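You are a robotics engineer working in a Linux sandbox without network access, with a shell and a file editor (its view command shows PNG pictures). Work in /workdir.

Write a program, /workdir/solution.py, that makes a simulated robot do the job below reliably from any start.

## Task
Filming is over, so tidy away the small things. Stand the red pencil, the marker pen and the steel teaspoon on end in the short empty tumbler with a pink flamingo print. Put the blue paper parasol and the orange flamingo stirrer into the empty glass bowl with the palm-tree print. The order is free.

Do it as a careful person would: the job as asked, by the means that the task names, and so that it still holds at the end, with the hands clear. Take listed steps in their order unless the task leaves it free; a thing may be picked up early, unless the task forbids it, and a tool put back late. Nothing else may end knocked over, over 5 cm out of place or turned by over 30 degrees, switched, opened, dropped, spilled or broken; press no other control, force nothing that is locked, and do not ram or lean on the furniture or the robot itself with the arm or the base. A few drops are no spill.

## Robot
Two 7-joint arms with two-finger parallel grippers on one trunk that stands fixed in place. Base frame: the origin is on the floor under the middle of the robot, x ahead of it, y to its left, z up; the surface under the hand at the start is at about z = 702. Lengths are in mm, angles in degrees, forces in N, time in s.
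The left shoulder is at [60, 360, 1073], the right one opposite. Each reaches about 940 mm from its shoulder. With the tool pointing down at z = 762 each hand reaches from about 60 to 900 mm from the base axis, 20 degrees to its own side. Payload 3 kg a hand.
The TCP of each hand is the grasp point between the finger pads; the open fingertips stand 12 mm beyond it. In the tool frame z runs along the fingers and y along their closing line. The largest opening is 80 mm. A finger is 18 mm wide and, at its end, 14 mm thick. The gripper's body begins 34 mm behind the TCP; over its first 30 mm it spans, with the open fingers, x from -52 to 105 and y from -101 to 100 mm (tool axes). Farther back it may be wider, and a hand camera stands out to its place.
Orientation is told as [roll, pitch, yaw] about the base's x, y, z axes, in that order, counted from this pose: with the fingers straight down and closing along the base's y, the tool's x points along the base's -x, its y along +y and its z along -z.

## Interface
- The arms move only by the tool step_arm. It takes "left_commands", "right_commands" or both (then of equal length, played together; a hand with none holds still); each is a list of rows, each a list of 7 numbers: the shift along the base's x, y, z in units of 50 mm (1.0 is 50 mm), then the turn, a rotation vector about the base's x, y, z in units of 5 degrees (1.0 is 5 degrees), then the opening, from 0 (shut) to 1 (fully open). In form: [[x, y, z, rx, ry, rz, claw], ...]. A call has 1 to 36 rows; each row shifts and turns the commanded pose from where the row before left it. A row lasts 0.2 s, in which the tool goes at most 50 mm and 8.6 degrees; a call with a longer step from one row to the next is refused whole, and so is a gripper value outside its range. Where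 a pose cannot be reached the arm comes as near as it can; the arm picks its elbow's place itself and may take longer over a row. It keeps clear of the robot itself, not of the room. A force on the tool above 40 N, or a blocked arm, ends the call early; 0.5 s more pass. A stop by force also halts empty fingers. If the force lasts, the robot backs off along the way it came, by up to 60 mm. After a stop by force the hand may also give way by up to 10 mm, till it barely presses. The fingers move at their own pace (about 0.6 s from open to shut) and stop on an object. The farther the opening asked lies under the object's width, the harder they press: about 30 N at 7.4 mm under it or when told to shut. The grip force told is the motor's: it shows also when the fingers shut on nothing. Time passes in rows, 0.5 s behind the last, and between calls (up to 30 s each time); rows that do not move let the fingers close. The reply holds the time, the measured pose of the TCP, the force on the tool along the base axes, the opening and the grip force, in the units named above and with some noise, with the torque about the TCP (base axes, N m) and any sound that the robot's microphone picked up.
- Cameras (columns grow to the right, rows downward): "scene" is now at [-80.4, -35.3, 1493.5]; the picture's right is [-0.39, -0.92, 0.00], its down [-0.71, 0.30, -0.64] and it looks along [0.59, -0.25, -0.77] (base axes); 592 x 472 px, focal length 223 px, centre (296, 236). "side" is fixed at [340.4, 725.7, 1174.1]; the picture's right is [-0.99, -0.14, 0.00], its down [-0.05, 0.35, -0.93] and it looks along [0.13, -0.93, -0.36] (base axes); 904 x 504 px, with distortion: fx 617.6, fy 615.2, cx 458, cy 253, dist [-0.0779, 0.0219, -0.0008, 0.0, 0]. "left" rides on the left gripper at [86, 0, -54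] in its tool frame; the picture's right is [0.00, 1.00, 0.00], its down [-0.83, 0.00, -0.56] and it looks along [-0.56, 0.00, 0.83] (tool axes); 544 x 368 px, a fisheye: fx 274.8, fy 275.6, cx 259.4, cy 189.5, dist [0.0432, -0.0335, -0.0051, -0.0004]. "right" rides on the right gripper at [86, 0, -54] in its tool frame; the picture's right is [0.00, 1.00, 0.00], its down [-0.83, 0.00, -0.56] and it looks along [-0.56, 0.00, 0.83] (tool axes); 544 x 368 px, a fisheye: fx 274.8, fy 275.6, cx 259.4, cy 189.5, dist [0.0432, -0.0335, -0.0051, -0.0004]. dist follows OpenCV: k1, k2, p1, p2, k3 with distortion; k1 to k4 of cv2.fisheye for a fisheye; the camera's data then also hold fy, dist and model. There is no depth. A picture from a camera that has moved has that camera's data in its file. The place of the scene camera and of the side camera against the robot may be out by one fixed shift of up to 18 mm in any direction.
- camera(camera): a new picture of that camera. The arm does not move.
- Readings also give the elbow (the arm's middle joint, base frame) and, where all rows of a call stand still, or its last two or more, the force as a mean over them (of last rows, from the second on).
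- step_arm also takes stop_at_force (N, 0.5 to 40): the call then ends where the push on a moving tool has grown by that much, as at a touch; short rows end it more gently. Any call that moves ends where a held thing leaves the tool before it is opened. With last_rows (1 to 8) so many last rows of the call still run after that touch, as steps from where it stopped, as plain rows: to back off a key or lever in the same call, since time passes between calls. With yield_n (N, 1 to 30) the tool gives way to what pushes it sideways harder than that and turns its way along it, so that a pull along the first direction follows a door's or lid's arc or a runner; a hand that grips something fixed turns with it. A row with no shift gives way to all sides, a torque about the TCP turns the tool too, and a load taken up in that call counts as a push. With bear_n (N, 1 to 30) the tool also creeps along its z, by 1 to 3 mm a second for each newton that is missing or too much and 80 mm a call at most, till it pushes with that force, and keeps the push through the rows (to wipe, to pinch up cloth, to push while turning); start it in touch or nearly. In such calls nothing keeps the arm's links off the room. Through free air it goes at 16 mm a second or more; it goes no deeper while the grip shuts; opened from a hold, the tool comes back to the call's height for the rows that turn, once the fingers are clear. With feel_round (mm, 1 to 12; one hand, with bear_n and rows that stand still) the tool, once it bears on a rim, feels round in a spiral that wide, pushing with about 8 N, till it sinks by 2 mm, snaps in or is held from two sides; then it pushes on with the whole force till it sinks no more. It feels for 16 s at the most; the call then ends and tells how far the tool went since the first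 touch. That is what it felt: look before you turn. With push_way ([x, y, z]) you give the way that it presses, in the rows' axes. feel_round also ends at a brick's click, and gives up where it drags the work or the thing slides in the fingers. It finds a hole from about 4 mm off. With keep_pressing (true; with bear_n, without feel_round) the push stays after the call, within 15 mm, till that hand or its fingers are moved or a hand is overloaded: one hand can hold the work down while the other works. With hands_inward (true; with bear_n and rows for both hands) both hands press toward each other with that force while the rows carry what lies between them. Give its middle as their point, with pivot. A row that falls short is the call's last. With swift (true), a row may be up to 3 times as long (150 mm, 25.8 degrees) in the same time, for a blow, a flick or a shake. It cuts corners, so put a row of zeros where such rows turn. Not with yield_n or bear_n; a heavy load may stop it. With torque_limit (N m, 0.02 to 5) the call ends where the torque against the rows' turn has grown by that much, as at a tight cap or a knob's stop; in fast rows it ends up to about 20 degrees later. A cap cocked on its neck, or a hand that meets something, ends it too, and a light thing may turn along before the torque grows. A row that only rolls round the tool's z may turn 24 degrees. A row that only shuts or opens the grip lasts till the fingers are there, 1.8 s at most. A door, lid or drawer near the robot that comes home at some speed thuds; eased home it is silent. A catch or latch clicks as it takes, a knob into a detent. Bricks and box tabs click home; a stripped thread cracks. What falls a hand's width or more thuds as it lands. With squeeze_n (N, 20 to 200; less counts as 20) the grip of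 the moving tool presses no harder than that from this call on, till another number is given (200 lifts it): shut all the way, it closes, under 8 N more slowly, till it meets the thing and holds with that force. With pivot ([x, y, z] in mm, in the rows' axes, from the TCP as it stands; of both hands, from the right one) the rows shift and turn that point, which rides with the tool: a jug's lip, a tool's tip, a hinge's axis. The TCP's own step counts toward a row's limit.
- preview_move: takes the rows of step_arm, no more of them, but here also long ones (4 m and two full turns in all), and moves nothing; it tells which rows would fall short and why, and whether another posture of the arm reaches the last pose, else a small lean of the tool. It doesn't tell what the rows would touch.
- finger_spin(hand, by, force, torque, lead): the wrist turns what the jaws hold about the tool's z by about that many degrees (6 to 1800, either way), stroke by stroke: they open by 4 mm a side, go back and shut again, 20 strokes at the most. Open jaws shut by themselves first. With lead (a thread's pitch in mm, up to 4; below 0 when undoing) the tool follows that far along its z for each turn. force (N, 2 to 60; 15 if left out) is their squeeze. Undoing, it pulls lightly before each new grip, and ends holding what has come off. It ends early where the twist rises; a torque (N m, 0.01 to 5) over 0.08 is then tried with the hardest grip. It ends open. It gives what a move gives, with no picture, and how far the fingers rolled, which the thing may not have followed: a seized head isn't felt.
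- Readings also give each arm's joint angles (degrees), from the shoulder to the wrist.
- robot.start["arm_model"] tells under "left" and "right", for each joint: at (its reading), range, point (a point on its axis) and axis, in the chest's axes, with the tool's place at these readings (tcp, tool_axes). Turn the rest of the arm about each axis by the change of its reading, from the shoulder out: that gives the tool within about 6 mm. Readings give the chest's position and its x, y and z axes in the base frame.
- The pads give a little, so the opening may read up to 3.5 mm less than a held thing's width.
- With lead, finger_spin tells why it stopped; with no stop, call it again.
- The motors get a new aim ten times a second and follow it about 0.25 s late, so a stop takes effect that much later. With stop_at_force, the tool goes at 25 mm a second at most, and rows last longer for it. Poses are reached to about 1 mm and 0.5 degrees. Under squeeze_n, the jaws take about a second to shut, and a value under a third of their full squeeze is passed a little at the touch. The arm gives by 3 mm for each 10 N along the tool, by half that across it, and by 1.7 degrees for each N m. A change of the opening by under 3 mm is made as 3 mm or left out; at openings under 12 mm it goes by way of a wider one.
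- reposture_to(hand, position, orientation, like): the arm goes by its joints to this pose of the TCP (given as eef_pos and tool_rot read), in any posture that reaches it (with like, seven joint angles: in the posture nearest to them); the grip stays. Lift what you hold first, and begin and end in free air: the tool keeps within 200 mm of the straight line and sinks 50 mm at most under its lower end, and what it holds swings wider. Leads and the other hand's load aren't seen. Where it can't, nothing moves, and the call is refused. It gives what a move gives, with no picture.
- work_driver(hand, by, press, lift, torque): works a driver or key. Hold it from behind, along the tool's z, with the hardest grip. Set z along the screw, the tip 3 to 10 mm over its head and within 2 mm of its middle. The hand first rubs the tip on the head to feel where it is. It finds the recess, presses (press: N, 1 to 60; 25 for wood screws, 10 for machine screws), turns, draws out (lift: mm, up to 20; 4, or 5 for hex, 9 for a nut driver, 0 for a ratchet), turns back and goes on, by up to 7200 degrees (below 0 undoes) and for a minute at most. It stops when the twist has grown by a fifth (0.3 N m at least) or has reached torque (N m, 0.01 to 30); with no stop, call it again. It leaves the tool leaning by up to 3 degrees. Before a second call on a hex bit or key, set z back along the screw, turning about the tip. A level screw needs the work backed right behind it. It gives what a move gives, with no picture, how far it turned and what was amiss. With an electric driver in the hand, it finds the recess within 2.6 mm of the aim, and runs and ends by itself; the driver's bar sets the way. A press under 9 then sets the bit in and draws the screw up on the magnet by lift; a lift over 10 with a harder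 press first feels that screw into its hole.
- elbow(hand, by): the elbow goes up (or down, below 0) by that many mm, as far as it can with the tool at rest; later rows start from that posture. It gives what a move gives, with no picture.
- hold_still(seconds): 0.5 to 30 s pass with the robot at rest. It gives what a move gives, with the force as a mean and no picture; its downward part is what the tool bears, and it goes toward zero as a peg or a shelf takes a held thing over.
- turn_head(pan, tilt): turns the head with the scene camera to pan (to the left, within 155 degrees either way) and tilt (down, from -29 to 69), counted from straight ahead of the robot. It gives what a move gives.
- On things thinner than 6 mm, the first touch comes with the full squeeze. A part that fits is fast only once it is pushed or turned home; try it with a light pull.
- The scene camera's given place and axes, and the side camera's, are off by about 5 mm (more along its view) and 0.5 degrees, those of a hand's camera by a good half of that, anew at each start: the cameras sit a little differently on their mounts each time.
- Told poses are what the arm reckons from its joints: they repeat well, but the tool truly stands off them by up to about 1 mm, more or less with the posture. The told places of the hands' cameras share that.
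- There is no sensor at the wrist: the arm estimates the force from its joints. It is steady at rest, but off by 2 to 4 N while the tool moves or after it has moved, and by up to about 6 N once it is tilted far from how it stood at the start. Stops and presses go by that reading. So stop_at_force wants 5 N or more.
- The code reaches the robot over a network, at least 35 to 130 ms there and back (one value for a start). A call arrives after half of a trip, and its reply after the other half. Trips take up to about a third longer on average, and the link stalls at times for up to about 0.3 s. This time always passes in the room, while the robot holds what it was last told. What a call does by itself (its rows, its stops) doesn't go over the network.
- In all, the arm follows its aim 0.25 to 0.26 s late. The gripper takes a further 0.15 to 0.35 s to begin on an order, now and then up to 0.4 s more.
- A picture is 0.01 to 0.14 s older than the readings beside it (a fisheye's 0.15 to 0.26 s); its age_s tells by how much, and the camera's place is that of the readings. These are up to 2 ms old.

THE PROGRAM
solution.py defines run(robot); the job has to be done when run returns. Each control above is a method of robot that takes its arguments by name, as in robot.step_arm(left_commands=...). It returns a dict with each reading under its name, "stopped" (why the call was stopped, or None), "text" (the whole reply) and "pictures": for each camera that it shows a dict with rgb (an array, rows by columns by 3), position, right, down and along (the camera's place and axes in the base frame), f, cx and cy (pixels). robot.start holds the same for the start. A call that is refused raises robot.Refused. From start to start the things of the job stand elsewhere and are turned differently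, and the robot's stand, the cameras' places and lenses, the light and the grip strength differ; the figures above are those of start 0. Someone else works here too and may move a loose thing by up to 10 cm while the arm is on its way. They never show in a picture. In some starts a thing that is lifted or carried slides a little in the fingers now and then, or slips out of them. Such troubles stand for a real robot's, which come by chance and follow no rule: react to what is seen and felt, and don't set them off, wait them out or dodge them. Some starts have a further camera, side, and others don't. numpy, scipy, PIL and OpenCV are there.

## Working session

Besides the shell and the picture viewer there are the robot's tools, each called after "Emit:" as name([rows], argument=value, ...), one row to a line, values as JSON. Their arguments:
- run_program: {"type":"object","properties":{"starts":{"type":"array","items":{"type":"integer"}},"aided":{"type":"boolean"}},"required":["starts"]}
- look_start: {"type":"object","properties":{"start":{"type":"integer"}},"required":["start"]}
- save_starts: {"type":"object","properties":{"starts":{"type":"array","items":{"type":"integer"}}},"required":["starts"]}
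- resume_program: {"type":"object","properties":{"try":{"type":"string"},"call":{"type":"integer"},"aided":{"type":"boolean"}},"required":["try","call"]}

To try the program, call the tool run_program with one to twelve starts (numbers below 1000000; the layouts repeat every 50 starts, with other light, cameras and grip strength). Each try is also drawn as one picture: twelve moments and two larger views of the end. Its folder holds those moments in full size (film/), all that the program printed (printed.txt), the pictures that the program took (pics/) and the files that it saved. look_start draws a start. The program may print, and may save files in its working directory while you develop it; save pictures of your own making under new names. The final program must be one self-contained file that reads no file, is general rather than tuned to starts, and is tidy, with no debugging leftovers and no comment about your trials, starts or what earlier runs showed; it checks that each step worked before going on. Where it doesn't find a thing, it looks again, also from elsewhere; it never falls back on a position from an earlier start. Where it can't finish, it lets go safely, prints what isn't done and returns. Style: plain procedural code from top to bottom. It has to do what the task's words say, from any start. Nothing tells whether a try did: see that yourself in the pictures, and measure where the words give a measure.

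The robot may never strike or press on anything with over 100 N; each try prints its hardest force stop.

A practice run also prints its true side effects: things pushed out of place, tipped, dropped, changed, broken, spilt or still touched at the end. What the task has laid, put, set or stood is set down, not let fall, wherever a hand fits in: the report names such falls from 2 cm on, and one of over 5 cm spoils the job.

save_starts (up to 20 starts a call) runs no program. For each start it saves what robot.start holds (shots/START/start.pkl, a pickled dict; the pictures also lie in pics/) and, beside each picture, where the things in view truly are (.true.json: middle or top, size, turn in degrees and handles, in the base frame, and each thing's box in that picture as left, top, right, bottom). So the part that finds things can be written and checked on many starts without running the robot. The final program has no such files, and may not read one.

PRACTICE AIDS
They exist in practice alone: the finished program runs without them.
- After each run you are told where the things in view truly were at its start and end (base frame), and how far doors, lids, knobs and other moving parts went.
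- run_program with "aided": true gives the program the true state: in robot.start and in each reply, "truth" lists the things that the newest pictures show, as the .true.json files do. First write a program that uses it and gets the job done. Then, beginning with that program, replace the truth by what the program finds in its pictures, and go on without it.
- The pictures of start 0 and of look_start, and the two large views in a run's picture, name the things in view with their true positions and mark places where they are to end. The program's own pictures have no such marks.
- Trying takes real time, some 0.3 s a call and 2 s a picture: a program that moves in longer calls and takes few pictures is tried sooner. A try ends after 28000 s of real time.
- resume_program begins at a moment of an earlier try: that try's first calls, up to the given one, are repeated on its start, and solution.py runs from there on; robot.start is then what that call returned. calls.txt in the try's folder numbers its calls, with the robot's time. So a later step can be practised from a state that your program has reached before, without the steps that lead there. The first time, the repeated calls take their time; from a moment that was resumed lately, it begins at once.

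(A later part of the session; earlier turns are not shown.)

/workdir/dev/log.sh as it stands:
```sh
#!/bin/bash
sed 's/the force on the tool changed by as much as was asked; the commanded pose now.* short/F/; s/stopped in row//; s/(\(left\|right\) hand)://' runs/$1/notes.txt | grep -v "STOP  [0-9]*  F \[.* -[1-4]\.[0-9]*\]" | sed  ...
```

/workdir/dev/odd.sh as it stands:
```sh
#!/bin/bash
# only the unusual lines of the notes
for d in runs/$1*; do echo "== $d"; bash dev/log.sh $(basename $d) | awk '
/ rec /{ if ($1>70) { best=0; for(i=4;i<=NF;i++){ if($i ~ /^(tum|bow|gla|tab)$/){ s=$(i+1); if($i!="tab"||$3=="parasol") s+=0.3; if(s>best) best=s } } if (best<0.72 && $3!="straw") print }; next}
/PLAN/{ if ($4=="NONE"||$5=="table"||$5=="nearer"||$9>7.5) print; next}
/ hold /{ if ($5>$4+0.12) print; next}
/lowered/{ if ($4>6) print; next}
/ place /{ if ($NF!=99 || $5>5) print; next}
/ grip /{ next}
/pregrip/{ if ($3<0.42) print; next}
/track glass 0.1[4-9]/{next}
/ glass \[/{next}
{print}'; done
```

Emit:
run_program(starts=[150,453,554,958,209,311,412,513,614,715,826,928], aided=true)

```text
start 150: the program ran to its end; ended at 587 s after 185 calls; force stops 0; side effects: none; picture: runs/021_start150/film.png
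truly, at the start (base frame, mm): pencil middle [304.0, 18.0, 706.0], turned 102.0 degrees; flamingo tumbler middle [654.0, -164.0, 745.0], turned -151.0 degrees; marker pen middle [412.0, -21.0, 711.0], turned 39.0 degrees; teaspoon middle [780.0, -6.0, 709.0], turned 76.0 degrees; paper cocktail parasol middle [871.0, -31.0, 830.0], turned -85.0 degrees; medium palm-print bowl middle [625.0, -325.0, 742.0], turned -85.0 degrees; flamingo stirrer middle [888.0, -21.0, 808.0], turned -89.0 degrees; palm-print tumbler middle [470.0, -400.0, 745.0], turned -90.0 degrees; potted climbing plant middle [740.0, -520.0, 815.0], turned -90.0 degrees; small nursery pot middle [545.0, -570.0, 744.0], turned -90.0 degrees; small flamingo bowl middle [330.0, -390.0, 738.0], turned -90.0 degrees; big palm-print bowl middle [850.0, -256.0, 758.0], turned -90.0 degrees; small palm-print bowl middle [310.0, -230.0, 738.0], turned -90.0 degrees
truly, at the end (base frame, mm): pencil middle [567.0, -109.0, 782.0], turned 19.0 degrees; flamingo tumbler middle [593.0, -109.0, 745.0], turned -150.0 degrees; marker pen middle [602.0, -128.0, 777.0], turned 77.0 degrees; teaspoon middle [587.0, -127.0, 769.0], turned 101.0 degrees; paper cocktail parasol middle [625.0, -323.0, 725.0], turned 10.0 degrees; medium palm-print bowl middle [625.0, -325.0, 742.0], turned -85.0 degrees; flamingo stirrer middle [591.0, -313.0, 759.0], turned 168.0 degrees; flour scoop middle [380.0, -620.0, 723.0], turned -90.0 degrees; small nursery pot middle [545.0, -570.0, 744.0], turned -90.0 degrees; small flamingo bowl middle [330.0, -390.0, 738.0], turned -90.0 degrees; palm-print tumbler middle [470.0, -400.0, 745.0], turned -90.0 degrees; wooden spoon middle [250.0, -620.0, 710.0], turned -90.0 degrees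; potted climbing plant middle [740.0, -520.0, 815.0], turned -90.0 degrees
truly, parts that move: left table drawer slides from 0 (shut) to 300 (open) mm: 0 at the start, 0 to 0 on the way, 0 at the end; pull-out reading board slides from 0 (shut) to 150 (open) mm: 150 at the start, 150 to 150 on the way, 150 at the end
All put away.

start 453: the program ran to its end; ended at 602 s after 189 calls; force stops 0; side effects: none; picture: runs/021_start453/film.png
truly, at the start (base frame, mm): pencil middle [515.0, 187.0, 706.0], turned -170.0 degrees; flamingo tumbler middle [698.0, 145.0, 745.0], turned 3.0 degrees; marker pen middle [271.0, -17.0, 711.0], turned -102.0 degrees; teaspoon middle [914.0, 151.0, 709.0], turned 53.0 degrees; paper cocktail parasol middle [871.0, 19.0, 830.0], turned -85.0 degrees; medium palm-print bowl middle [525.0, -174.0, 742.0], turned -166.0 degrees; flamingo stirrer middle [888.0, 29.0, 808.0], turned -89.0 degrees; big palm-print bowl middle [850.0, -206.0, 758.0], turned -90.0 degrees; palm-print tumbler middle [470.0, -350.0, 745.0], turned -90.0 degrees; potted climbing plant middle [740.0, -470.0, 815.0], turned -90.0 degrees; spotted paper straw middle [892.0, 15.0, 825.0], turned -88.0 degrees; tall flamingo glass middle [879.0, 20.0, 782.0], turned -90.0 degrees; small nursery pot middle [545.0, -520.0, 744.0], turned -90.0 degrees; small palm-print bowl middle [310.0, -180.0, 738.0], turned -90.0 degrees; small flamingo bowl middle [330.0, -340.0, 738.0], turned -90.0 degrees; flamingo tumbler middle [929.0, -360.0, 745.0], turned -90.0 degrees
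truly, at the end (base frame, mm): pencil middle [677.0, 130.0, 783.0], turned 61.0 degrees; flamingo tumbler middle [698.0, 145.0, 745.0], turned 3.0 degrees; marker pen middle [715.0, 150.0, 775.0], turned -120.0 degrees; teaspoon middle [689.0, 132.0, 769.0], turned 55.0 degrees; paper cocktail parasol middle [524.0, -170.0, 725.0], turned -49.0 degrees; medium palm-print bowl middle [525.0, -174.0, 742.0], turned -166.0 degrees; flamingo stirrer middle [490.0, -165.0, 759.0], turned 164.0 degrees; flour scoop middle [380.0, -570.0, 723.0], turned -90.0 degrees; small nursery pot middle [545.0, -520.0, 744.0], turned -90.0 degrees; wooden spoon middle [250.0, -570.0, 710.0], turned -90.0 degrees; small flamingo bowl middle [330.0, -340.0, 738.0], turned -90.0 degrees; palm-print tumbler middle [470.0, -350.0, 745.0], turned -90.0 degrees; potted tradescantia middle [316.0, -862.0, 863.0], turned -90.0 degrees; kitchen scale tare button middle [499.0, -780.0, 721.0], slid to -0.0 (shut 0.0, open 2.0)
truly, parts that move: kitchen scale tare button slides from 0 (shut) to 2 (open) mm: -0 at the start, -0 to -0 on the way, -0 at the end; left table drawer slides from 0 (shut) to 300 (open) mm: 0 at the start, 0 to 0 on the way, 0 at the end; pull-out reading board slides from 0 (shut) to 150 (open) mm: 150 at the start, 150 to 150 on the way, 150 at the end
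All put away.

start 554: the program ran to its end; ended at 268 s after 83 calls; force stops 0; side effects: stirrer is still touched; picture: runs/021_start554/film.png
truly, at the start (base frame, mm): pencil middle [357.0, 171.0, 706.0], turned -171.0 degrees; flamingo tumbler middle [606.0, -111.0, 745.0], turned 13.0 degrees; marker pen middle [457.0, -12.0, 711.0], turned 36.0 degrees; teaspoon middle [889.0, 168.0, 709.0], turned 51.0 degrees; paper cocktail parasol middle [871.0, 19.0, 830.0], turned -85.0 degrees; medium palm-print bowl middle [625.0, -275.0, 742.0], turned -85.0 degrees; flamingo stirrer middle [888.0, 29.0, 808.0], turned -89.0 degrees; big palm-print bowl middle [850.0, -206.0, 758.0], turned -90.0 degrees; potted climbing plant middle [740.0, -470.0, 815.0], turned -90.0 degrees; palm-print tumbler middle [470.0, -350.0, 745.0], turned -90.0 degrees; spotted paper straw middle [892.0, 15.0, 825.0], turned -88.0 degrees
truly, at the end (base frame, mm): pencil middle [357.0, 171.0, 706.0], turned -171.0 degrees; flamingo tumbler middle [606.0, -111.0, 745.0], turned 13.0 degrees; marker pen middle [457.0, -12.0, 711.0], turned 36.0 degrees; teaspoon middle [889.0, 168.0, 709.0], turned 51.0 degrees; paper cocktail parasol middle [620.0, -274.0, 725.0], turned 40.0 degrees; medium palm-print bowl middle [625.0, -275.0, 742.0], turned -85.0 degrees; flamingo stirrer middle [441.0, 583.0, 1034.0], turned -158.0 degrees; flour scoop middle [380.0, -570.0, 723.0], turned -90.0 degrees; small nursery pot middle [545.0, -520.0, 744.0], turned -90.0 degrees; wooden spoon middle [250.0, -570.0, 710.0], turned -90.0 degrees; small flamingo bowl middle [330.0, -340.0, 738.0], turned -90.0 degrees; palm-print tumbler middle [470.0, -350.0, 745.0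], turned -90.0 degrees; potted tradescantia middle [316.0, -862.0, 863.0], turned -90.0 degrees; kitchen scale tare button middle [499.0, -780.0, 721.0], slid to -0.0 (shut 0.0, open 2.0)
truly, parts that move: kitchen scale tare button slides from 0 (shut) to 2 (open) mm: -0 at the start, -0 to -0 on the way, -0 at the end; left table drawer slides from 0 (shut) to 300 (open) mm: 0 at the start, 0 to 0 on the way, 0 at the end; pull-out reading board slides from 0 (shut) to 150 (open) mm: 150 at the start, 150 to 150 on the way, 150 at the end
Not done: the stirrer is not seen in the bowl, the teaspoon is not seen in the tumbler, the marker is not seen in the tumbler, the pencil is not seen in the tumbler

start 958: the program ran to its end; ended at 570 s after 183 calls; force stops 0; side effects: none; picture: runs/021_start958/film.png
truly, at the start (base frame, mm): pencil middle [563.0, 87.0, 706.0], turned 74.0 degrees; flamingo tumbler middle [744.0, -13.0, 745.0], turned 87.0 degrees; marker pen middle [428.0, -159.0, 711.0], turned 97.0 degrees; teaspoon middle [735.0, 187.0, 709.0], turned 5.0 degrees; paper cocktail parasol middle [871.0, -31.0, 830.0], turned -85.0 degrees; medium palm-print bowl middle [611.0, -256.0, 742.0], turned 83.0 degrees; flamingo stirrer middle [888.0, -21.0, 808.0], turned -89.0 degrees; palm-print tumbler middle [470.0, -400.0, 745.0], turned -90.0 degrees; potted climbing plant middle [740.0, -520.0, 815.0], turned -90.0 degrees; small palm-print bowl middle [310.0, -230.0, 738.0], turned -90.0 degrees; big palm-print bowl middle [850.0, -256.0, 758.0], turned -90.0 degrees; small flamingo bowl middle [330.0, -390.0, 738.0], turned -90.0 degrees; small nursery pot middle [545.0, -570.0, 744.0], turned -90.0 degrees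; spotted paper straw middle [892.0, -35.0, 825.0], turned -88.0 degrees; tall flamingo glass middle [879.0, -30.0, 782.0], turned -90.0 degrees
truly, at the end (base frame, mm): pencil middle [738.0, -38.0, 783.0], turned 99.0 degrees; flamingo tumbler middle [744.0, -13.0, 745.0], turned 87.0 degrees; marker pen middle [760.0, -2.0, 775.0], turned 83.0 degrees; teaspoon middle [745.0, -29.0, 769.0], turned 87.0 degrees; paper cocktail parasol middle [605.0, -256.0, 725.0], turned -19.0 degrees; medium palm-print bowl middle [611.0, -256.0, 742.0], turned 83.0 degrees; flamingo stirrer middle [575.0, -251.0, 759.0], turned 164.0 degrees; flour scoop middle [380.0, -620.0, 723.0], turned -90.0 degrees; small nursery pot middle [545.0, -570.0, 744.0], turned -90.0 degrees; small flamingo bowl middle [330.0, -390.0, 738.0], turned -90.0 degrees; palm-print tumbler middle [470.0, -400.0, 745.0], turned -90.0 degrees; wooden spoon middle [250.0, -620.0, 710.0], turned -90.0 degrees; potted climbing plant middle [740.0, -520.0, 815.0], turned -90.0 degrees
truly, parts that move: left table drawer slides from 0 (shut) to 300 (open) mm: 0 at the start, 0 to 0 on the way, 0 at the end; pull-out reading board slides from 0 (shut) to 150 (open) mm: 150 at the start, 150 to 150 on the way, 150 at the end
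All put away.

start 209: the program ran to its end; ended at 694 s after 225 calls; force stops 1, the hardest at 40 N; side effects: none; picture: runs/021_start209/film.png
truly, at the start (base frame, mm): pencil middle [539.0, 141.0, 706.0], turned -77.0 degrees; flamingo tumbler middle [752.0, 247.0, 745.0], turned -173.0 degrees; marker pen middle [555.0, -14.0, 711.0], turned -178.0 degrees; teaspoon middle [905.0, 294.0, 709.0], turned 145.0 degrees; paper cocktail parasol middle [871.0, 69.0, 830.0], turned -85.0 degrees; medium palm-print bowl middle [625.0, -225.0, 742.0], turned -85.0 degrees; flamingo stirrer middle [888.0, 79.0, 808.0], turned -89.0 degrees; palm-print tumbler middle [470.0, -300.0, 745.0], turned -90.0 degrees; potted climbing plant middle [740.0, -420.0, 815.0], turned -90.0 degrees; big palm-print bowl middle [850.0, -156.0, 758.0], turned -90.0 degrees; small nursery pot middle [545.0, -470.0, 744.0], turned -90.0 degrees; small flamingo bowl middle [330.0, -290.0, 738.0], turned -90.0 degrees; small palm-print bowl middle [310.0, -130.0, 738.0], turned -90.0 degrees
truly, at the end (base frame, mm): pencil middle [735.0, 223.0, 786.0], turned -93.0 degrees; flamingo tumbler middle [752.0, 247.0, 745.0], turned -173.0 degrees; marker pen middle [758.0, 228.0, 775.0], turned 61.0 degrees; teaspoon middle [761.0, 239.0, 771.0], turned 110.0 degrees; paper cocktail parasol middle [619.0, -232.0, 725.0], turned 22.0 degrees; medium palm-print bowl middle [625.0, -225.0, 742.0], turned -85.0 degrees; flamingo stirrer middle [619.0, -191.0, 760.0], turned 106.0 degrees; flour scoop middle [380.0, -520.0, 723.0], turned -90.0 degrees; small nursery pot middle [545.0, -470.0, 744.0], turned -90.0 degrees; wooden spoon middle [250.0, -520.0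, 710.0], turned -90.0 degrees; potted tradescantia middle [316.0, -812.0, 863.0], turned -90.0 degrees; kitchen scale tare button middle [499.0, -730.0, 721.0], slid to -0.0 (shut 0.0, open 2.0); kitchen scale middle [585.0, -675.0, 711.0], turned -90.0 degrees; palm-print tumbler middle [470.0, -300.0, 745.0], turned -90.0 degrees; small flamingo bowl middle [330.0, -290.0, 738.0], turned -90.0 degrees
truly, parts that move: kitchen scale tare button slides from 0 (shut) to 2 (open) mm: -0 at the start, -0 to -0 on the way, -0 at the end; left table drawer slides from 0 (shut) to 300 (open) mm: 0 at the start, 0 to 0 on the way, 0 at the end; pull-out reading board slides from 0 (shut) to 150 (open) mm: 150 at the start, 150 to 150 on the way, 150 at the end
All put away.

start 311: the program ran to its end; ended at 555 s after 179 calls; force stops 0; side effects: none; picture: runs/021_start311/film.png
truly, at the start (base frame, mm): pencil middle [586.0, 199.0, 706.0], turned 77.0 degrees; flamingo tumbler middle [775.0, 217.0, 745.0], turned -86.0 degrees; marker pen middle [533.0, -48.0, 711.0], turned 155.0 degrees; teaspoon middle [691.0, -12.0, 709.0], turned -100.0 degrees; paper cocktail parasol middle [871.0, 20.0, 830.0], turned -85.0 degrees; medium palm-print bowl middle [625.0, -275.0, 742.0], turned -85.0 degrees; flamingo stirrer middle [888.0, 29.0, 808.0], turned -89.0 degrees; big palm-print bowl middle [850.0, -205.0, 758.0], turned -90.0 degrees; palm-print tumbler middle [470.0, -350.0, 745.0], turned -90.0 degrees; potted climbing plant middle [740.0, -470.0, 815.0], turned -90.0 degrees; spotted paper straw middle [892.0, 15.0, 825.0], turned -88.0 degrees; tall flamingo glass middle [879.0, 21.0, 782.0], turned -90.0 degrees; small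 palm-print bowl middle [310.0, -180.0, 738.0], turned -90.0 degrees
truly, at the end (base frame, mm): pencil middle [769.0, 202.0, 792.0], turned 130.0 degrees; flamingo tumbler middle [775.0, 217.0, 745.0], turned -86.0 degrees; marker pen middle [779.0, 199.0, 775.0], turned -119.0 degrees; teaspoon middle [768.0, 202.0, 768.0], turned 84.0 degrees; paper cocktail parasol middle [619.0, -285.0, 725.0], turned 24.0 degrees; medium palm-print bowl middle [625.0, -275.0, 742.0], turned -85.0 degrees; flamingo stirrer middle [615.0, -241.0, 759.0], turned 106.0 degrees; flour scoop middle [380.0, -570.0, 723.0], turned -90.0 degrees; small nursery pot middle [545.0, -520.0, 744.0], turned -90.0 degrees; wooden spoon middle [250.0, -570.0, 710.0], turned -90.0 degrees; small flamingo bowl middle [330.0, -340.0, 738.0], turned -90.0 degrees; palm-print tumbler middle [470.0, -350.0, 745.0], turned -90.0 degrees; potted tradescantia middle [316.0, -862.0, 863.0], turned -90.0 degrees; kitchen scale tare button middle [499.0, -780.0, 721.0], slid to -0.0 (shut 0.0, open 2.0)
truly, parts that move: kitchen scale tare button slides from 0 (shut) to 2 (open) mm: -0 at the start, -0 to -0 on the way, -0 at the end; left table drawer slides from 0 (shut) to 300 (open) mm: 0 at the start, 0 to 0 on the way, 0 at the end; pull-out reading board slides from 0 (shut) to 150 (open) mm: 150 at the start, 150 to 150 on the way, 150 at the end
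All put away.

start 412: the program ran to its end; ended at 558 s after 180 calls; force stops 0; side effects: none; picture: runs/021_start412/film.png
truly, at the start (base frame, mm): pencil middle [437.0, 277.0, 706.0], turned 170.0 degrees; flamingo tumbler middle [518.0, 130.0, 745.0], turned -55.0 degrees; marker pen middle [392.0, 89.0, 711.0], turned -131.0 degrees; teaspoon middle [686.0, 144.0, 709.0], turned 149.0 degrees; paper cocktail parasol middle [871.0, 69.0, 830.0], turned -85.0 degrees; medium palm-print bowl middle [554.0, -111.0, 742.0], turned 9.0 degrees; flamingo stirrer middle [888.0, 79.0, 808.0], turned -89.0 degrees; big palm-print bowl middle [850.0, -156.0, 758.0], turned -90.0 degrees; potted climbing plant middle [740.0, -420.0, 815.0], turned -90.0 degrees; palm-print tumbler middle [470.0, -300.0, 745.0], turned -90.0 degrees; spotted paper straw middle [892.0, 65.0, 825.0], turned -88.0 degrees; tall flamingo glass middle [879.0, 70.0, 782.0], turned -90.0 degrees; flamingo tumbler middle [929.0, -310.0, 745.0], turned -90.0 degrees; small nursery pot middle [545.0, -470.0, 744.0], turned -90.0 degrees
truly, at the end (base frame, mm): pencil middle [514.0, 155.0, 783.0], turned 112.0 degrees; flamingo tumbler middle [518.0, 130.0, 745.0], turned -55.0 degrees; marker pen middle [499.0, 122.0, 777.0], turned 166.0 degrees; teaspoon middle [498.0, 134.0, 769.0], turned 18.0 degrees; paper cocktail parasol middle [551.0, -108.0, 725.0], turned 132.0 degrees; medium palm-print bowl middle [554.0, -111.0, 742.0], turned 9.0 degrees; flamingo stirrer middle [524.0, -91.0, 759.0], turned 150.0 degrees; flour scoop middle [380.0, -520.0, 723.0], turned -90.0 degrees; small nursery pot middle [545.0, -470.0, 744.0], turned -90.0 degrees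; wooden spoon middle [250.0, -520.0, 710.0], turned -90.0 degrees; potted tradescantia middle [316.0, -812.0, 863.0], turned -90.0 degrees; kitchen scale tare button middle [499.0, -730.0, 721.0], slid to -0.0 (shut 0.0, open 2.0); kitchen scale middle [585.0, -675.0, 711.0], turned -90.0 degrees; palm-print tumbler middle [470.0, -300.0, 745.0], turned -90.0 degrees; small flamingo bowl middle [330.0, -290.0, 738.0], turned -90.0 degrees
truly, parts that move: kitchen scale tare button slides from 0 (shut) to 2 (open) mm: -0 at the start, -0 to -0 on the way, -0 at the end; left table drawer slides from 0 (shut) to 300 (open) mm: 0 at the start, 0 to 0 on the way, 0 at the end; pull-out reading board slides from 0 (shut) to 150 (open) mm: 150 at the start, 150 to 150 on the way, 150 at the end
All put away.

start 513: the program ran to its end; ended at 611 s after 184 calls; force stops 0; side effects: none; picture: runs/021_start513/film.png
truly, at the start (base frame, mm): pencil middle [494.0, 148.0, 706.0], turned -64.0 degrees; flamingo tumbler middle [535.0, -18.0, 745.0], turned -121.0 degrees; marker pen middle [319.0, 41.0, 711.0], turned -174.0 degrees; teaspoon middle [683.0, 155.0, 709.0], turned 127.0 degrees; paper cocktail parasol middle [871.0, -31.0, 830.0], turned -85.0 degrees; medium palm-print bowl middle [548.0, -206.0, 742.0], turned -99.0 degrees; flamingo stirrer middle [888.0, -21.0, 808.0], turned -89.0 degrees; palm-print tumbler middle [470.0, -400.0, 745.0], turned -90.0 degrees; small palm-print bowl middle [310.0, -230.0, 738.0], turned -90.0 degrees; small flamingo bowl middle [330.0, -390.0, 738.0], turned -90.0 degrees; left table drawer middle [405.0, -143.0, 597.0], slid to 0.0 (shut 0.0, open 300.0); potted climbing plant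 middle [740.0, -520.0, 815.0], turned -90.0 degrees; small nursery pot middle [545.0, -570.0, 744.0], turned -90.0 degrees; big palm-print bowl middle [850.0, -256.0, 758.0], turned -90.0 degrees
truly, at the end (base frame, mm): pencil middle [522.0, -23.0, 791.0], turned -33.0 degrees; flamingo tumbler middle [535.0, -18.0, 745.0], turned -121.0 degrees; marker pen middle [517.0, -14.0, 775.0], turned 31.0 degrees; teaspoon middle [520.0, -26.0, 769.0], turned 7.0 degrees; paper cocktail parasol middle [613.0, -190.0, 754.0], turned 41.0 degrees; medium palm-print bowl middle [548.0, -206.0, 742.0], turned -99.0 degrees; flamingo stirrer middle [519.0, -187.0, 759.0], turned 152.0 degrees; flour scoop middle [380.0, -620.0, 723.0], turned -90.0 degrees; small nursery pot middle [545.0, -570.0, 744.0], turned -90.0 degrees; small flamingo bowl middle [330.0, -390.0, 738.0], turned -90.0 degrees; palm-print tumbler middle [470.0, -400.0, 745.0], turned -90.0 degrees; wooden spoon middle [250.0, -620.0, 710.0], turned -90.0 degrees; potted climbing plant middle [740.0, -520.0, 815.0], turned -90.0 degrees
truly, parts that move: left table drawer slides from 0 (shut) to 300 (open) mm: 0 at the start, 0 to 0 on the way, 0 at the end; pull-out reading board slides from 0 (shut) to 150 (open) mm: 150 at the start, 150 to 150 on the way, 150 at the end
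All put away.

start 614: the program ran to its end; ended at 654 s after 209 calls; force stops 0; side effects: none; picture: runs/021_start614/film.png
truly, at the start (base frame, mm): pencil middle [277.0, 122.0, 706.0], turned -115.0 degrees; flamingo tumbler middle [551.0, 167.0, 745.0], turned 65.0 degrees; marker pen middle [262.0, -73.0, 711.0], turned -58.0 degrees; teaspoon middle [820.0, 69.0, 709.0], turned -165.0 degrees; paper cocktail parasol middle [871.0, -31.0, 830.0], turned -85.0 degrees; medium palm-print bowl middle [591.0, -132.0, 742.0], turned -136.0 degrees; flamingo stirrer middle [888.0, -21.0, 808.0], turned -89.0 degrees; palm-print tumbler middle [470.0, -400.0, 745.0], turned -90.0 degrees; potted climbing plant middle [740.0, -520.0, 815.0], turned -90.0 degrees; big palm-print bowl middle [850.0, -256.0, 758.0], turned -90.0 degrees; small nursery pot middle [545.0, -570.0, 744.0], turned -90.0 degrees; small flamingo bowl middle [330.0, -390.0, 738.0], turned -90.0 degrees; small palm-print bowl middle [310.0, -230.0, 738.0], turned -90.0 degrees; spotted paper straw middle [892.0, -35.0, 825.0], turned -88.0 degrees
truly, at the end (base frame, mm): pencil middle [534.0, 181.0, 787.0], turned -74.0 degrees; flamingo tumbler middle [552.0, 167.0, 745.0], turned 64.0 degrees; marker pen middle [563.0, 182.0, 775.0], turned -174.0 degrees; teaspoon middle [538.0, 176.0, 767.0], turned -40.0 degrees; paper cocktail parasol middle [585.0, -147.0, 725.0], turned 84.0 degrees; medium palm-print bowl middle [586.0, -152.0, 742.0], turned -140.0 degrees; flamingo stirrer middle [590.0, -119.0, 760.0], turned 61.0 degrees; flour scoop middle [380.0, -620.0, 723.0], turned -90.0 degrees; small nursery pot middle [545.0, -570.0, 744.0],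 turned -90.0 degrees; small flamingo bowl middle [330.0, -390.0, 738.0], turned -90.0 degrees; palm-print tumbler middle [470.0, -400.0, 745.0], turned -90.0 degrees; wooden spoon middle [250.0, -620.0, 710.0], turned -90.0 degrees; potted climbing plant middle [740.0, -520.0, 815.0], turned -90.0 degrees
truly, parts that move: left table drawer slides from 0 (shut) to 300 (open) mm: 0 at the start, 0 to 0 on the way, 0 at the end; pull-out reading board slides from 0 (shut) to 150 (open) mm: 150 at the start, 150 to 150 on the way, 150 at the end
All put away.

start 715: the program ran to its end; ended at 586 s after 196 calls; force stops 0; side effects: none; picture: runs/021_start715/film.png
truly, at the start (base frame, mm): pencil middle [591.0, 170.0, 706.0], turned 85.0 degrees; flamingo tumbler middle [786.0, 110.0, 745.0], turned -8.0 degrees; marker pen middle [381.0, 133.0, 711.0], turned -159.0 degrees; teaspoon middle [573.0, -84.0, 709.0], turned 26.0 degrees; paper cocktail parasol middle [871.0, -31.0, 830.0], turned -85.0 degrees; medium palm-print bowl middle [626.0, -241.0, 742.0], turned -83.0 degrees; flamingo stirrer middle [888.0, -21.0, 808.0], turned -89.0 degrees; palm-print tumbler middle [470.0, -400.0, 745.0], turned -90.0 degrees; small palm-print bowl middle [310.0, -230.0, 738.0], turned -90.0 degrees; small flamingo bowl middle [330.0, -390.0, 738.0], turned -90.0 degrees
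truly, at the end (base frame, mm): pencil middle [781.0, 97.0, 791.0], turned 121.0 degrees; flamingo tumbler middle [786.0, 110.0, 745.0], turned -8.0 degrees; marker pen middle [792.0, 89.0, 776.0], turned 63.0 degrees; teaspoon middle [780.0, 95.0, 767.0], turned 79.0 degrees; paper cocktail parasol middle [624.0, -239.0, 725.0], turned -5.0 degrees; medium palm-print bowl middle [626.0, -241.0, 742.0], turned -83.0 degrees; flamingo stirrer middle [592.0, -231.0, 758.0], turned 169.0 degrees; flour scoop middle [380.0, -620.0, 723.0], turned -90.0 degrees; small nursery pot middle [545.0, -570.0, 744.0], turned -90.0 degrees; small flamingo bowl middle [330.0, -390.0, 738.0], turned -90.0 degrees; palm-print tumbler middle [470.0, -400.0, 745.0], turned -90.0 degrees; wooden spoon middle [250.0, -620.0, 710.0], turned -90.0 degrees; potted climbing plant middle [740.0, -520.0, 815.0], turned -90.0 degrees
truly, parts that move: left table drawer slides from 0 (shut) to 300 (open) mm: 0 at the start, 0 to 0 on the way, 0 at the end; pull-out reading board slides from 0 (shut) to 150 (open) mm: 150 at the start, 150 to 150 on the way, 150 at the end
All put away.

start 826: the program ran to its end; ended at 569 s after 183 calls; force stops 1, the hardest at 40 N; side effects: none; picture: runs/021_start826/film.png
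truly, at the start (base frame, mm): pencil middle [433.0, 214.0, 706.0], turned 64.0 degrees; flamingo tumbler middle [754.0, 239.0, 745.0], turned 111.0 degrees; marker pen middle [575.0, -6.0, 711.0], turned -27.0 degrees; teaspoon middle [511.0, 285.0, 709.0], turned 94.0 degrees; paper cocktail parasol middle [871.0, 70.0, 830.0], turned -85.0 degrees; medium palm-print bowl middle [625.0, -225.0, 742.0], turned -85.0 degrees; flamingo stirrer middle [888.0, 79.0, 808.0], turned -89.0 degrees; big palm-print bowl middle [850.0, -155.0, 758.0], turned -90.0 degrees; spotted paper straw middle [892.0, 65.0, 825.0], turned -88.0 degrees; tall flamingo glass middle [879.0, 71.0, 782.0], turned -90.0 degrees; potted climbing plant middle [740.0, -420.0, 815.0], turned -90.0 degrees; palm-print tumbler middle [470.0, -300.0, 745.0], turned -90.0 degrees
truly, at the end (base frame, mm): pencil middle [756.0, 220.0, 793.0], turned -140.0 degrees; flamingo tumbler middle [754.0, 239.0, 745.0], turned 111.0 degrees; marker pen middle [741.0, 226.0, 775.0], turned 91.0 degrees; teaspoon middle [754.0, 221.0, 768.0], turned 69.0 degrees; paper cocktail parasol middle [628.0, -221.0, 725.0], turned 45.0 degrees; medium palm-print bowl middle [625.0, -225.0, 742.0], turned -85.0 degrees; flamingo stirrer middle [633.0, -190.0, 758.0], turned 80.0 degrees; flour scoop middle [380.0, -520.0, 723.0], turned -90.0 degrees; small nursery pot middle [545.0, -470.0, 744.0], turned -90.0 degrees; wooden spoon middle [250.0, -520.0, 710.0], turned -90.0 degrees; potted tradescantia middle [316.0, -812.0, 863.0], turned -90.0 degrees; kitchen scale tare button middle [499.0, -730.0, 721.0], slid to -0.0 (shut 0.0, open 2.0); kitchen scale middle [585.0, -675.0, 711.0], turned -90.0 degrees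; palm-print tumbler middle [470.0, -300.0, 745.0], turned -90.0 degrees; small flamingo bowl middle [330.0, -290.0, 738.0], turned -90.0 degrees
truly, parts that move: kitchen scale tare button slides from 0 (shut) to 2 (open) mm: -0 at the start, -0 to -0 on the way, -0 at the end; left table drawer slides from 0 (shut) to 300 (open) mm: 0 at the start, 0 to 0 on the way, 0 at the end; pull-out reading board slides from 0 (shut) to 150 (open) mm: 150 at the start, 150 to 150 on the way, 150 at the end
All put away.

start 928: the program ran to its end; ended at 613 s after 190 calls; force stops 0; side effects: none; picture: runs/021_start928/film.png
truly, at the start (base frame, mm): pencil middle [346.0, 193.0, 706.0], turned -55.0 degrees; flamingo tumbler middle [463.0, -128.0, 745.0], turned 155.0 degrees; marker pen middle [519.0, 211.0, 711.0], turned 42.0 degrees; teaspoon middle [757.0, 24.0, 709.0], turned 129.0 degrees; paper cocktail parasol middle [871.0, 19.0, 830.0], turned -85.0 degrees; medium palm-print bowl middle [625.0, -275.0, 742.0], turned -85.0 degrees; flamingo stirrer middle [888.0, 29.0, 808.0], turned -89.0 degrees; palm-print tumbler middle [470.0, -350.0, 745.0], turned -90.0 degrees; small palm-print bowl middle [310.0, -180.0, 738.0], turned -90.0 degrees; small flamingo bowl middle [330.0, -340.0, 738.0], turned -90.0 degrees
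truly, at the end (base frame, mm): pencil middle [459.0, -101.0, 784.0], turned -53.0 degrees; flamingo tumbler middle [463.0, -128.0, 745.0], turned 155.0 degrees; marker pen middle [447.0, -119.0, 775.0], turned 14.0 degrees; teaspoon middle [446.0, -131.0, 770.0], turned -17.0 degrees; paper cocktail parasol middle [621.0, -273.0, 725.0], turned 10.0 degrees; medium palm-print bowl middle [625.0, -275.0, 742.0], turned -85.0 degrees; flamingo stirrer middle [589.0, -272.0, 759.0], turned 174.0 degrees; flour scoop middle [380.0, -570.0, 723.0], turned -90.0 degrees; small nursery pot middle [545.0, -520.0, 744.0], turned -90.0 degrees; wooden spoon middle [250.0, -570.0, 710.0], turned -90.0 degrees; small flamingo bowl middle [330.0, -340.0, 738.0], turned -90.0 degrees; palm-print tumbler middle [470.0, -350.0, 745.0], turned -90.0 degrees; potted tradescantia middle [316.0, -862.0, 863.0], turned -90.0 degrees; kitchen scale tare button middle [499.0, -780.0, 721.0], slid to -0.0 (shut 0.0, open 2.0)
truly, parts that move: kitchen scale tare button slides from 0 (shut) to 2 (open) mm: -0 at the start, -0 to -0 on the way, -0 at the end; left table drawer slides from 0 (shut) to 300 (open) mm: 0 at the start, 0 to 0 on the way, 0 at the end; pull-out reading board slides from 0 (shut) to 150 (open) mm: 150 at the start, 150 to 150 on the way, 150 at the end
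All put away.
```

```bash
cd /workdir; tail -2 /tmp/lowmem.txt; bash dev/log.sh 021_start554; echo; bash dev/log.sh 021_start513 | head -40; bash dev/odd.sh 021 | grep -v " track "
```

```text
21:34:03 1340
21:34:05 1314
  58 rec parasol tab 0.66 [870.  19. 829.] [-0.41 -0.08  0.91]
  58 glass [881.3  20.1 863.1  29. ]
  58 rec straw gla 0.96 [895.  15. 829.] [0.27 0.01 0.96]
  58 rec stirrer tum 0.01 bow 0.00 gla 0.69 tab 0.54 [893.  30. 812.] [-0.06  0.25  0.97]
  58 rec marker tum 0.17 bow 0.28 tab 0.94 [456. -11. 711.] [-0.82 -0.57  0.  ]
  58 rec pencil tum 0.06 bow 0.06 tab 0.90 [358. 171. 706.] [0.99 0.17 0.  ]
  58 rec teaspoon tum 0.23 bow 0.49 tab 0.88 [890. 167. 709.] [-0.63 -0.77  0.  ]
 113 rec parasol gla 0.68 [870.  19. 830.] [-0.42 -0.06  0.91]
 113 rec straw gla 0.89 [897.  16. 825.] [0.23 0.01 0.97]
 113 PLAN parasol left bowl cost 0.636 total 2.82 z 106 tilt 82 flip -1 gap 16
 133 grip parasol 2.9 for 2.5 [ 0.5  0.2 -0.1]
 136 place parasol cost 2.2 tilt 36 az -45 change 99
 146 hold parasol 0.68 0.67 by 6.0 gap 2.9
 154 lowered, short 1.2
 185 rec parasol bow 0.58 [ 621. -276.  726.] [-0.7   0.63  0.34]
 217 rec stirrer gla 0.73 tab 0.17 [888.  29. 809.] [0.   0.26 0.97]
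 217 rec straw gla 0.88 [895.  17. 827.] [0.23 0.03 0.97]
 217 PLAN stirrer left bowl cost 3.3 total 4.56 z 177 tilt 35 flip -1 gap 40
 236 pregrip 0.67 [ 2.1  0.  -0. ]
 242 grip stirrer 4.0 for 20.0 [ 0.4 -0.6 -0. ]
 246 place stirrer cost 1.3 tilt 0 az -90 change 99
 246 left route lacks 18.0
 253 left OFF [130.9  87.9 234.9] 111.8 [13.8 60.2 41.7 26.4 -1.5 78.7 47.3]
 254 left OFF [ -0.9   0.2 -36.9] 0.0 [13.8 59.9 41.7 26.5 -1.4 78.8 47.5]
 254 left route lacks 18.0
 255 left OFF [128.6  87.8 239.4] 111.7 [16.5 62.7 41.1 19.6 -2.3 81.7 47.4]
 256 left OFF [ -0.2   1.  -37. ] 0.0 [15.9 61.9 41.2 20.9 -2.2 81.4 47.5]
 256 left route lacks 18.0
 257 left OFF [126.1  87.2 245.9] 111.2 [14.8 60.3 41.5 24.  -1.8 80.4 47.3]
 258 left OFF [ -0.8   0.9 -36.4] 0.3 [15.1 60.3 41.3 23.3 -1.9 80.9 47.2]

  60 rec parasol tab 0.63 [869. -32. 830.] [-0.42 -0.    0.91]
  60 glass [878.3 -30.7 865.7  29. ]
  60 rec straw gla 0.78 [888. -35. 819.] [0.31 0.   0.95]
  60 rec stirrer tum 0.17 bow 0.01 gla 0.67 tab 0.52 [893. -23. 809.] [-0.04  0.27  0.96]
  60 rec marker tum 0.19 bow 0.24 tab 0.95 [321.  40. 711.] [1.   0.08 0.  ]
  60 rec pencil tum 0.11 bow 0.05 tab 0.99 [494. 148. 706.] [-0.44  0.9   0.  ]
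  60 rec teaspoon tum 0.35 bow 0.46 tab 0.85 [684. 154. 709.] [ 0.61 -0.8   0.  ]
 119 track glass 0.19 [1.2 2.9]
 119 rec parasol gla 0.76 [871. -31. 831.] [-0.45 -0.02  0.89]
 119 rec straw gla 0.98 [893. -35. 826.] [0.26 0.03 0.97]
 119 PLAN parasol right bowl cost 0.225 total 2.58 z 106 tilt 90 flip -1 gap 16
 140 pregrip 0.68 [-4.3 -0.9  0. ]
 147 grip parasol 2.9 for 2.5 [-0.2  0.5 -1. ]
 150 place parasol cost 2.4 tilt 35 az 180 change 99
 157 right STOP  29  the held thing left the tool; the commanded pose is now the measured one short [-56.3 -17.1 -27. ]
 157 LOST parasol [ 635. -189.  946.]
 170 rec parasol bow 0.65 [ 613. -190.  755.] [0.39 0.12 0.91]
 200 rec stirrer gla 0.86 tab 0.10 [890. -21. 810.] [-0.05  0.25  0.97]
 200 rec straw gla 0.87 [892. -34. 829.] [0.26 0.02 0.96]
 200 PLAN stirrer left bowl cost 4 total 4.62 z 177 tilt 35 flip 1 gap 40
 214 grip stirrer 3.8 for 20.0 [-0.6 -1.6  0.1]
 219 place stirrer cost 0.6 tilt 0 az 150 change 99
 231 hold stirrer 0.89 0.87 by 8.0 gap 3.8
 239 lowered, short 1.0
 268 rec stirrer bow 0.78 tab 0.11 [ 518. -187.  759.] [-0.76  0.45  0.48]
 268 rec parasol bow 0.75 [ 611. -190.  755.] [0.39 0.09 0.92]
 291 track tumbler 0 [0. 0.]
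 291 rec teaspoon tab 0.93 [684. 154. 709.] [ 0.6 -0.8  0. ]
 291 PLAN teaspoon left tumbler cost 0.518 total 2.93 z 90 tilt 25 flip 1 gap 27
 314 grip teaspoon 6.4 for 7.0 [-0.1 -0.4  0.1]
 317 place teaspoon cost 2.4 tilt 48 az -165 change 99
 328 hold teaspoon 0.55 0.54 by 4.0 gap 6.4
 336 lowered, short 0.4
 360 rec teaspoon tum 0.62 tab 0.33 [521. -23. 771.] [-0.62 -0.12  0.78]
 373 track tumbler 0 [0. 0.]
 373 rec marker tab 0.93 [320.  40. 711.] [1.   0.08 0.  ]
 373 PLAN marker left tumbler cost 0.812 total 2.77 z 118 tilt 25 flip 1 gap 38
 397 grip marker 16.0 for 18.0 [0.4 0.6 0.1]
 400 place marker cost 2.0 tilt 54 az -150 change 99
 414 hold marker 0.55 0.54 by 7.0 gap 16.0
== runs/021_start150
 159 look left cost 14.2
 355 look left cost 15.8
== runs/021_start209
 314 rec teaspoon tum 0.24 tab 0.69 [907. 292. 709.] [ 0.82 -0.57  0.  ]
 314 PLAN teaspoon NONE
 380 place marker cost 0.9 tilt 48 az -105 change 9
 443 left STOP  1  the force on the tool passed its limit at 40 N (the readings are from after the  short [ 0.5  0.5 -0.5]
 468 left STOP  21  F [ 0.2 -0.2 -3. ]
 571 PLAN teaspoon left table cost 2.93 total 9.93 z 22 tilt -12 flip 1 gap 59
 632 place teaspoon cost 6.2 tilt 53 az -106 change 99
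== runs/021_start311
 158 left STOP  20  F [-0.2  0.5 -0.9]
 242 left route lacks 14.3
== runs/021_start412
 503 right OFF [ 0.5 -1.  -3.2] 0.1 [ 48.5  61.6  22.3  79.  -45.3  46.2 -77.5]
== runs/021_start453
 298 PLAN teaspoon left nearer cost 12.8 tilt 30
 565 left OFF [ 0.6 -1.   3.3] 0.3 [  12.    50.2   -5.8   82.1   54.9   84.  -137.7]
 570 left OFF [-0.2  0.8 -3.1] 0.1 [   8.1   45.1   -6.    78.2   51.8   91.8 -132.8]
== runs/021_start513
 157 right STOP  29  the held thing left the tool; the commanded pose is now the measured one short [-56.3 -17.1 -27. ]
 157 LOST parasol [ 635. -189.  946.]
 487 pregrip 0.03 [ 1.9 -0.3  0. ]
== runs/021_start554
 246 left route lacks 18.0
 253 left OFF [130.9  87.9 234.9] 111.8 [13.8 60.2 41.7 26.4 -1.5 78.7 47.3]
 254 left OFF [ -0.9   0.2 -36.9] 0.0 [13.8 59.9 41.7 26.5 -1.4 78.8 47.5]
 254 left route lacks 18.0
 255 left OFF [128.6  87.8 239.4] 111.7 [16.5 62.7 41.1 19.6 -2.3 81.7 47.4]
 256 left OFF [ -0.2   1.  -37. ] 0.0 [15.9 61.9 41.2 20.9 -2.2 81.4 47.5]
 256 left route lacks 18.0
 257 left OFF [126.1  87.2 245.9] 111.2 [14.8 60.3 41.5 24.  -1.8 80.4 47.3]
 258 left OFF [ -0.8   0.9 -36.4] 0.3 [15.1 60.3 41.3 23.3 -1.9 80.9 47.2]
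== runs/021_start614
 316 PLAN teaspoon left table cost 1.23 total 8.23 z 22 tilt -12 flip -1 gap 49
 323 pregrip 0.08 [-1.3  5.6  0. ]
 332 rec teaspoon tab 0.70 [854.  25. 709.] [0.89 0.46 0.  ]
 332 PLAN teaspoon left table cost 4.43 total 11.4 z 22 tilt -35 flip -1 gap 49
 342 left OFF [2.3 1.2 1.6] 0.2 [ 18.   86.   29.5  40.  -76.2  52.6 -89.1]
 377 PLAN teaspoon left tumbler cost 4.52 total 8.4 z 90 tilt 0 flip 1 gap 35
== runs/021_start715
 152 look left cost 16.5
 338 NO GRIP [-0.6 -0.6  1.4]
 459 left STOP  10  F [-1.9  0.  -1. ]
 484 left STOP  21  F [-0.   0.3 -5.3]
== runs/021_start826
 346 look right cost 11.2
 495 left STOP  1  the force on the tool passed its limit at 40 N (the readings are from after the  short [-0.4  0.6  0. ]
 509 look right cost 11.3
== runs/021_start928
 157 look left cost 14.0
 349 right STOP  10  F [ 0.9  0.9 -2. ]
== runs/021_start958
 154 look left cost 15.8
```

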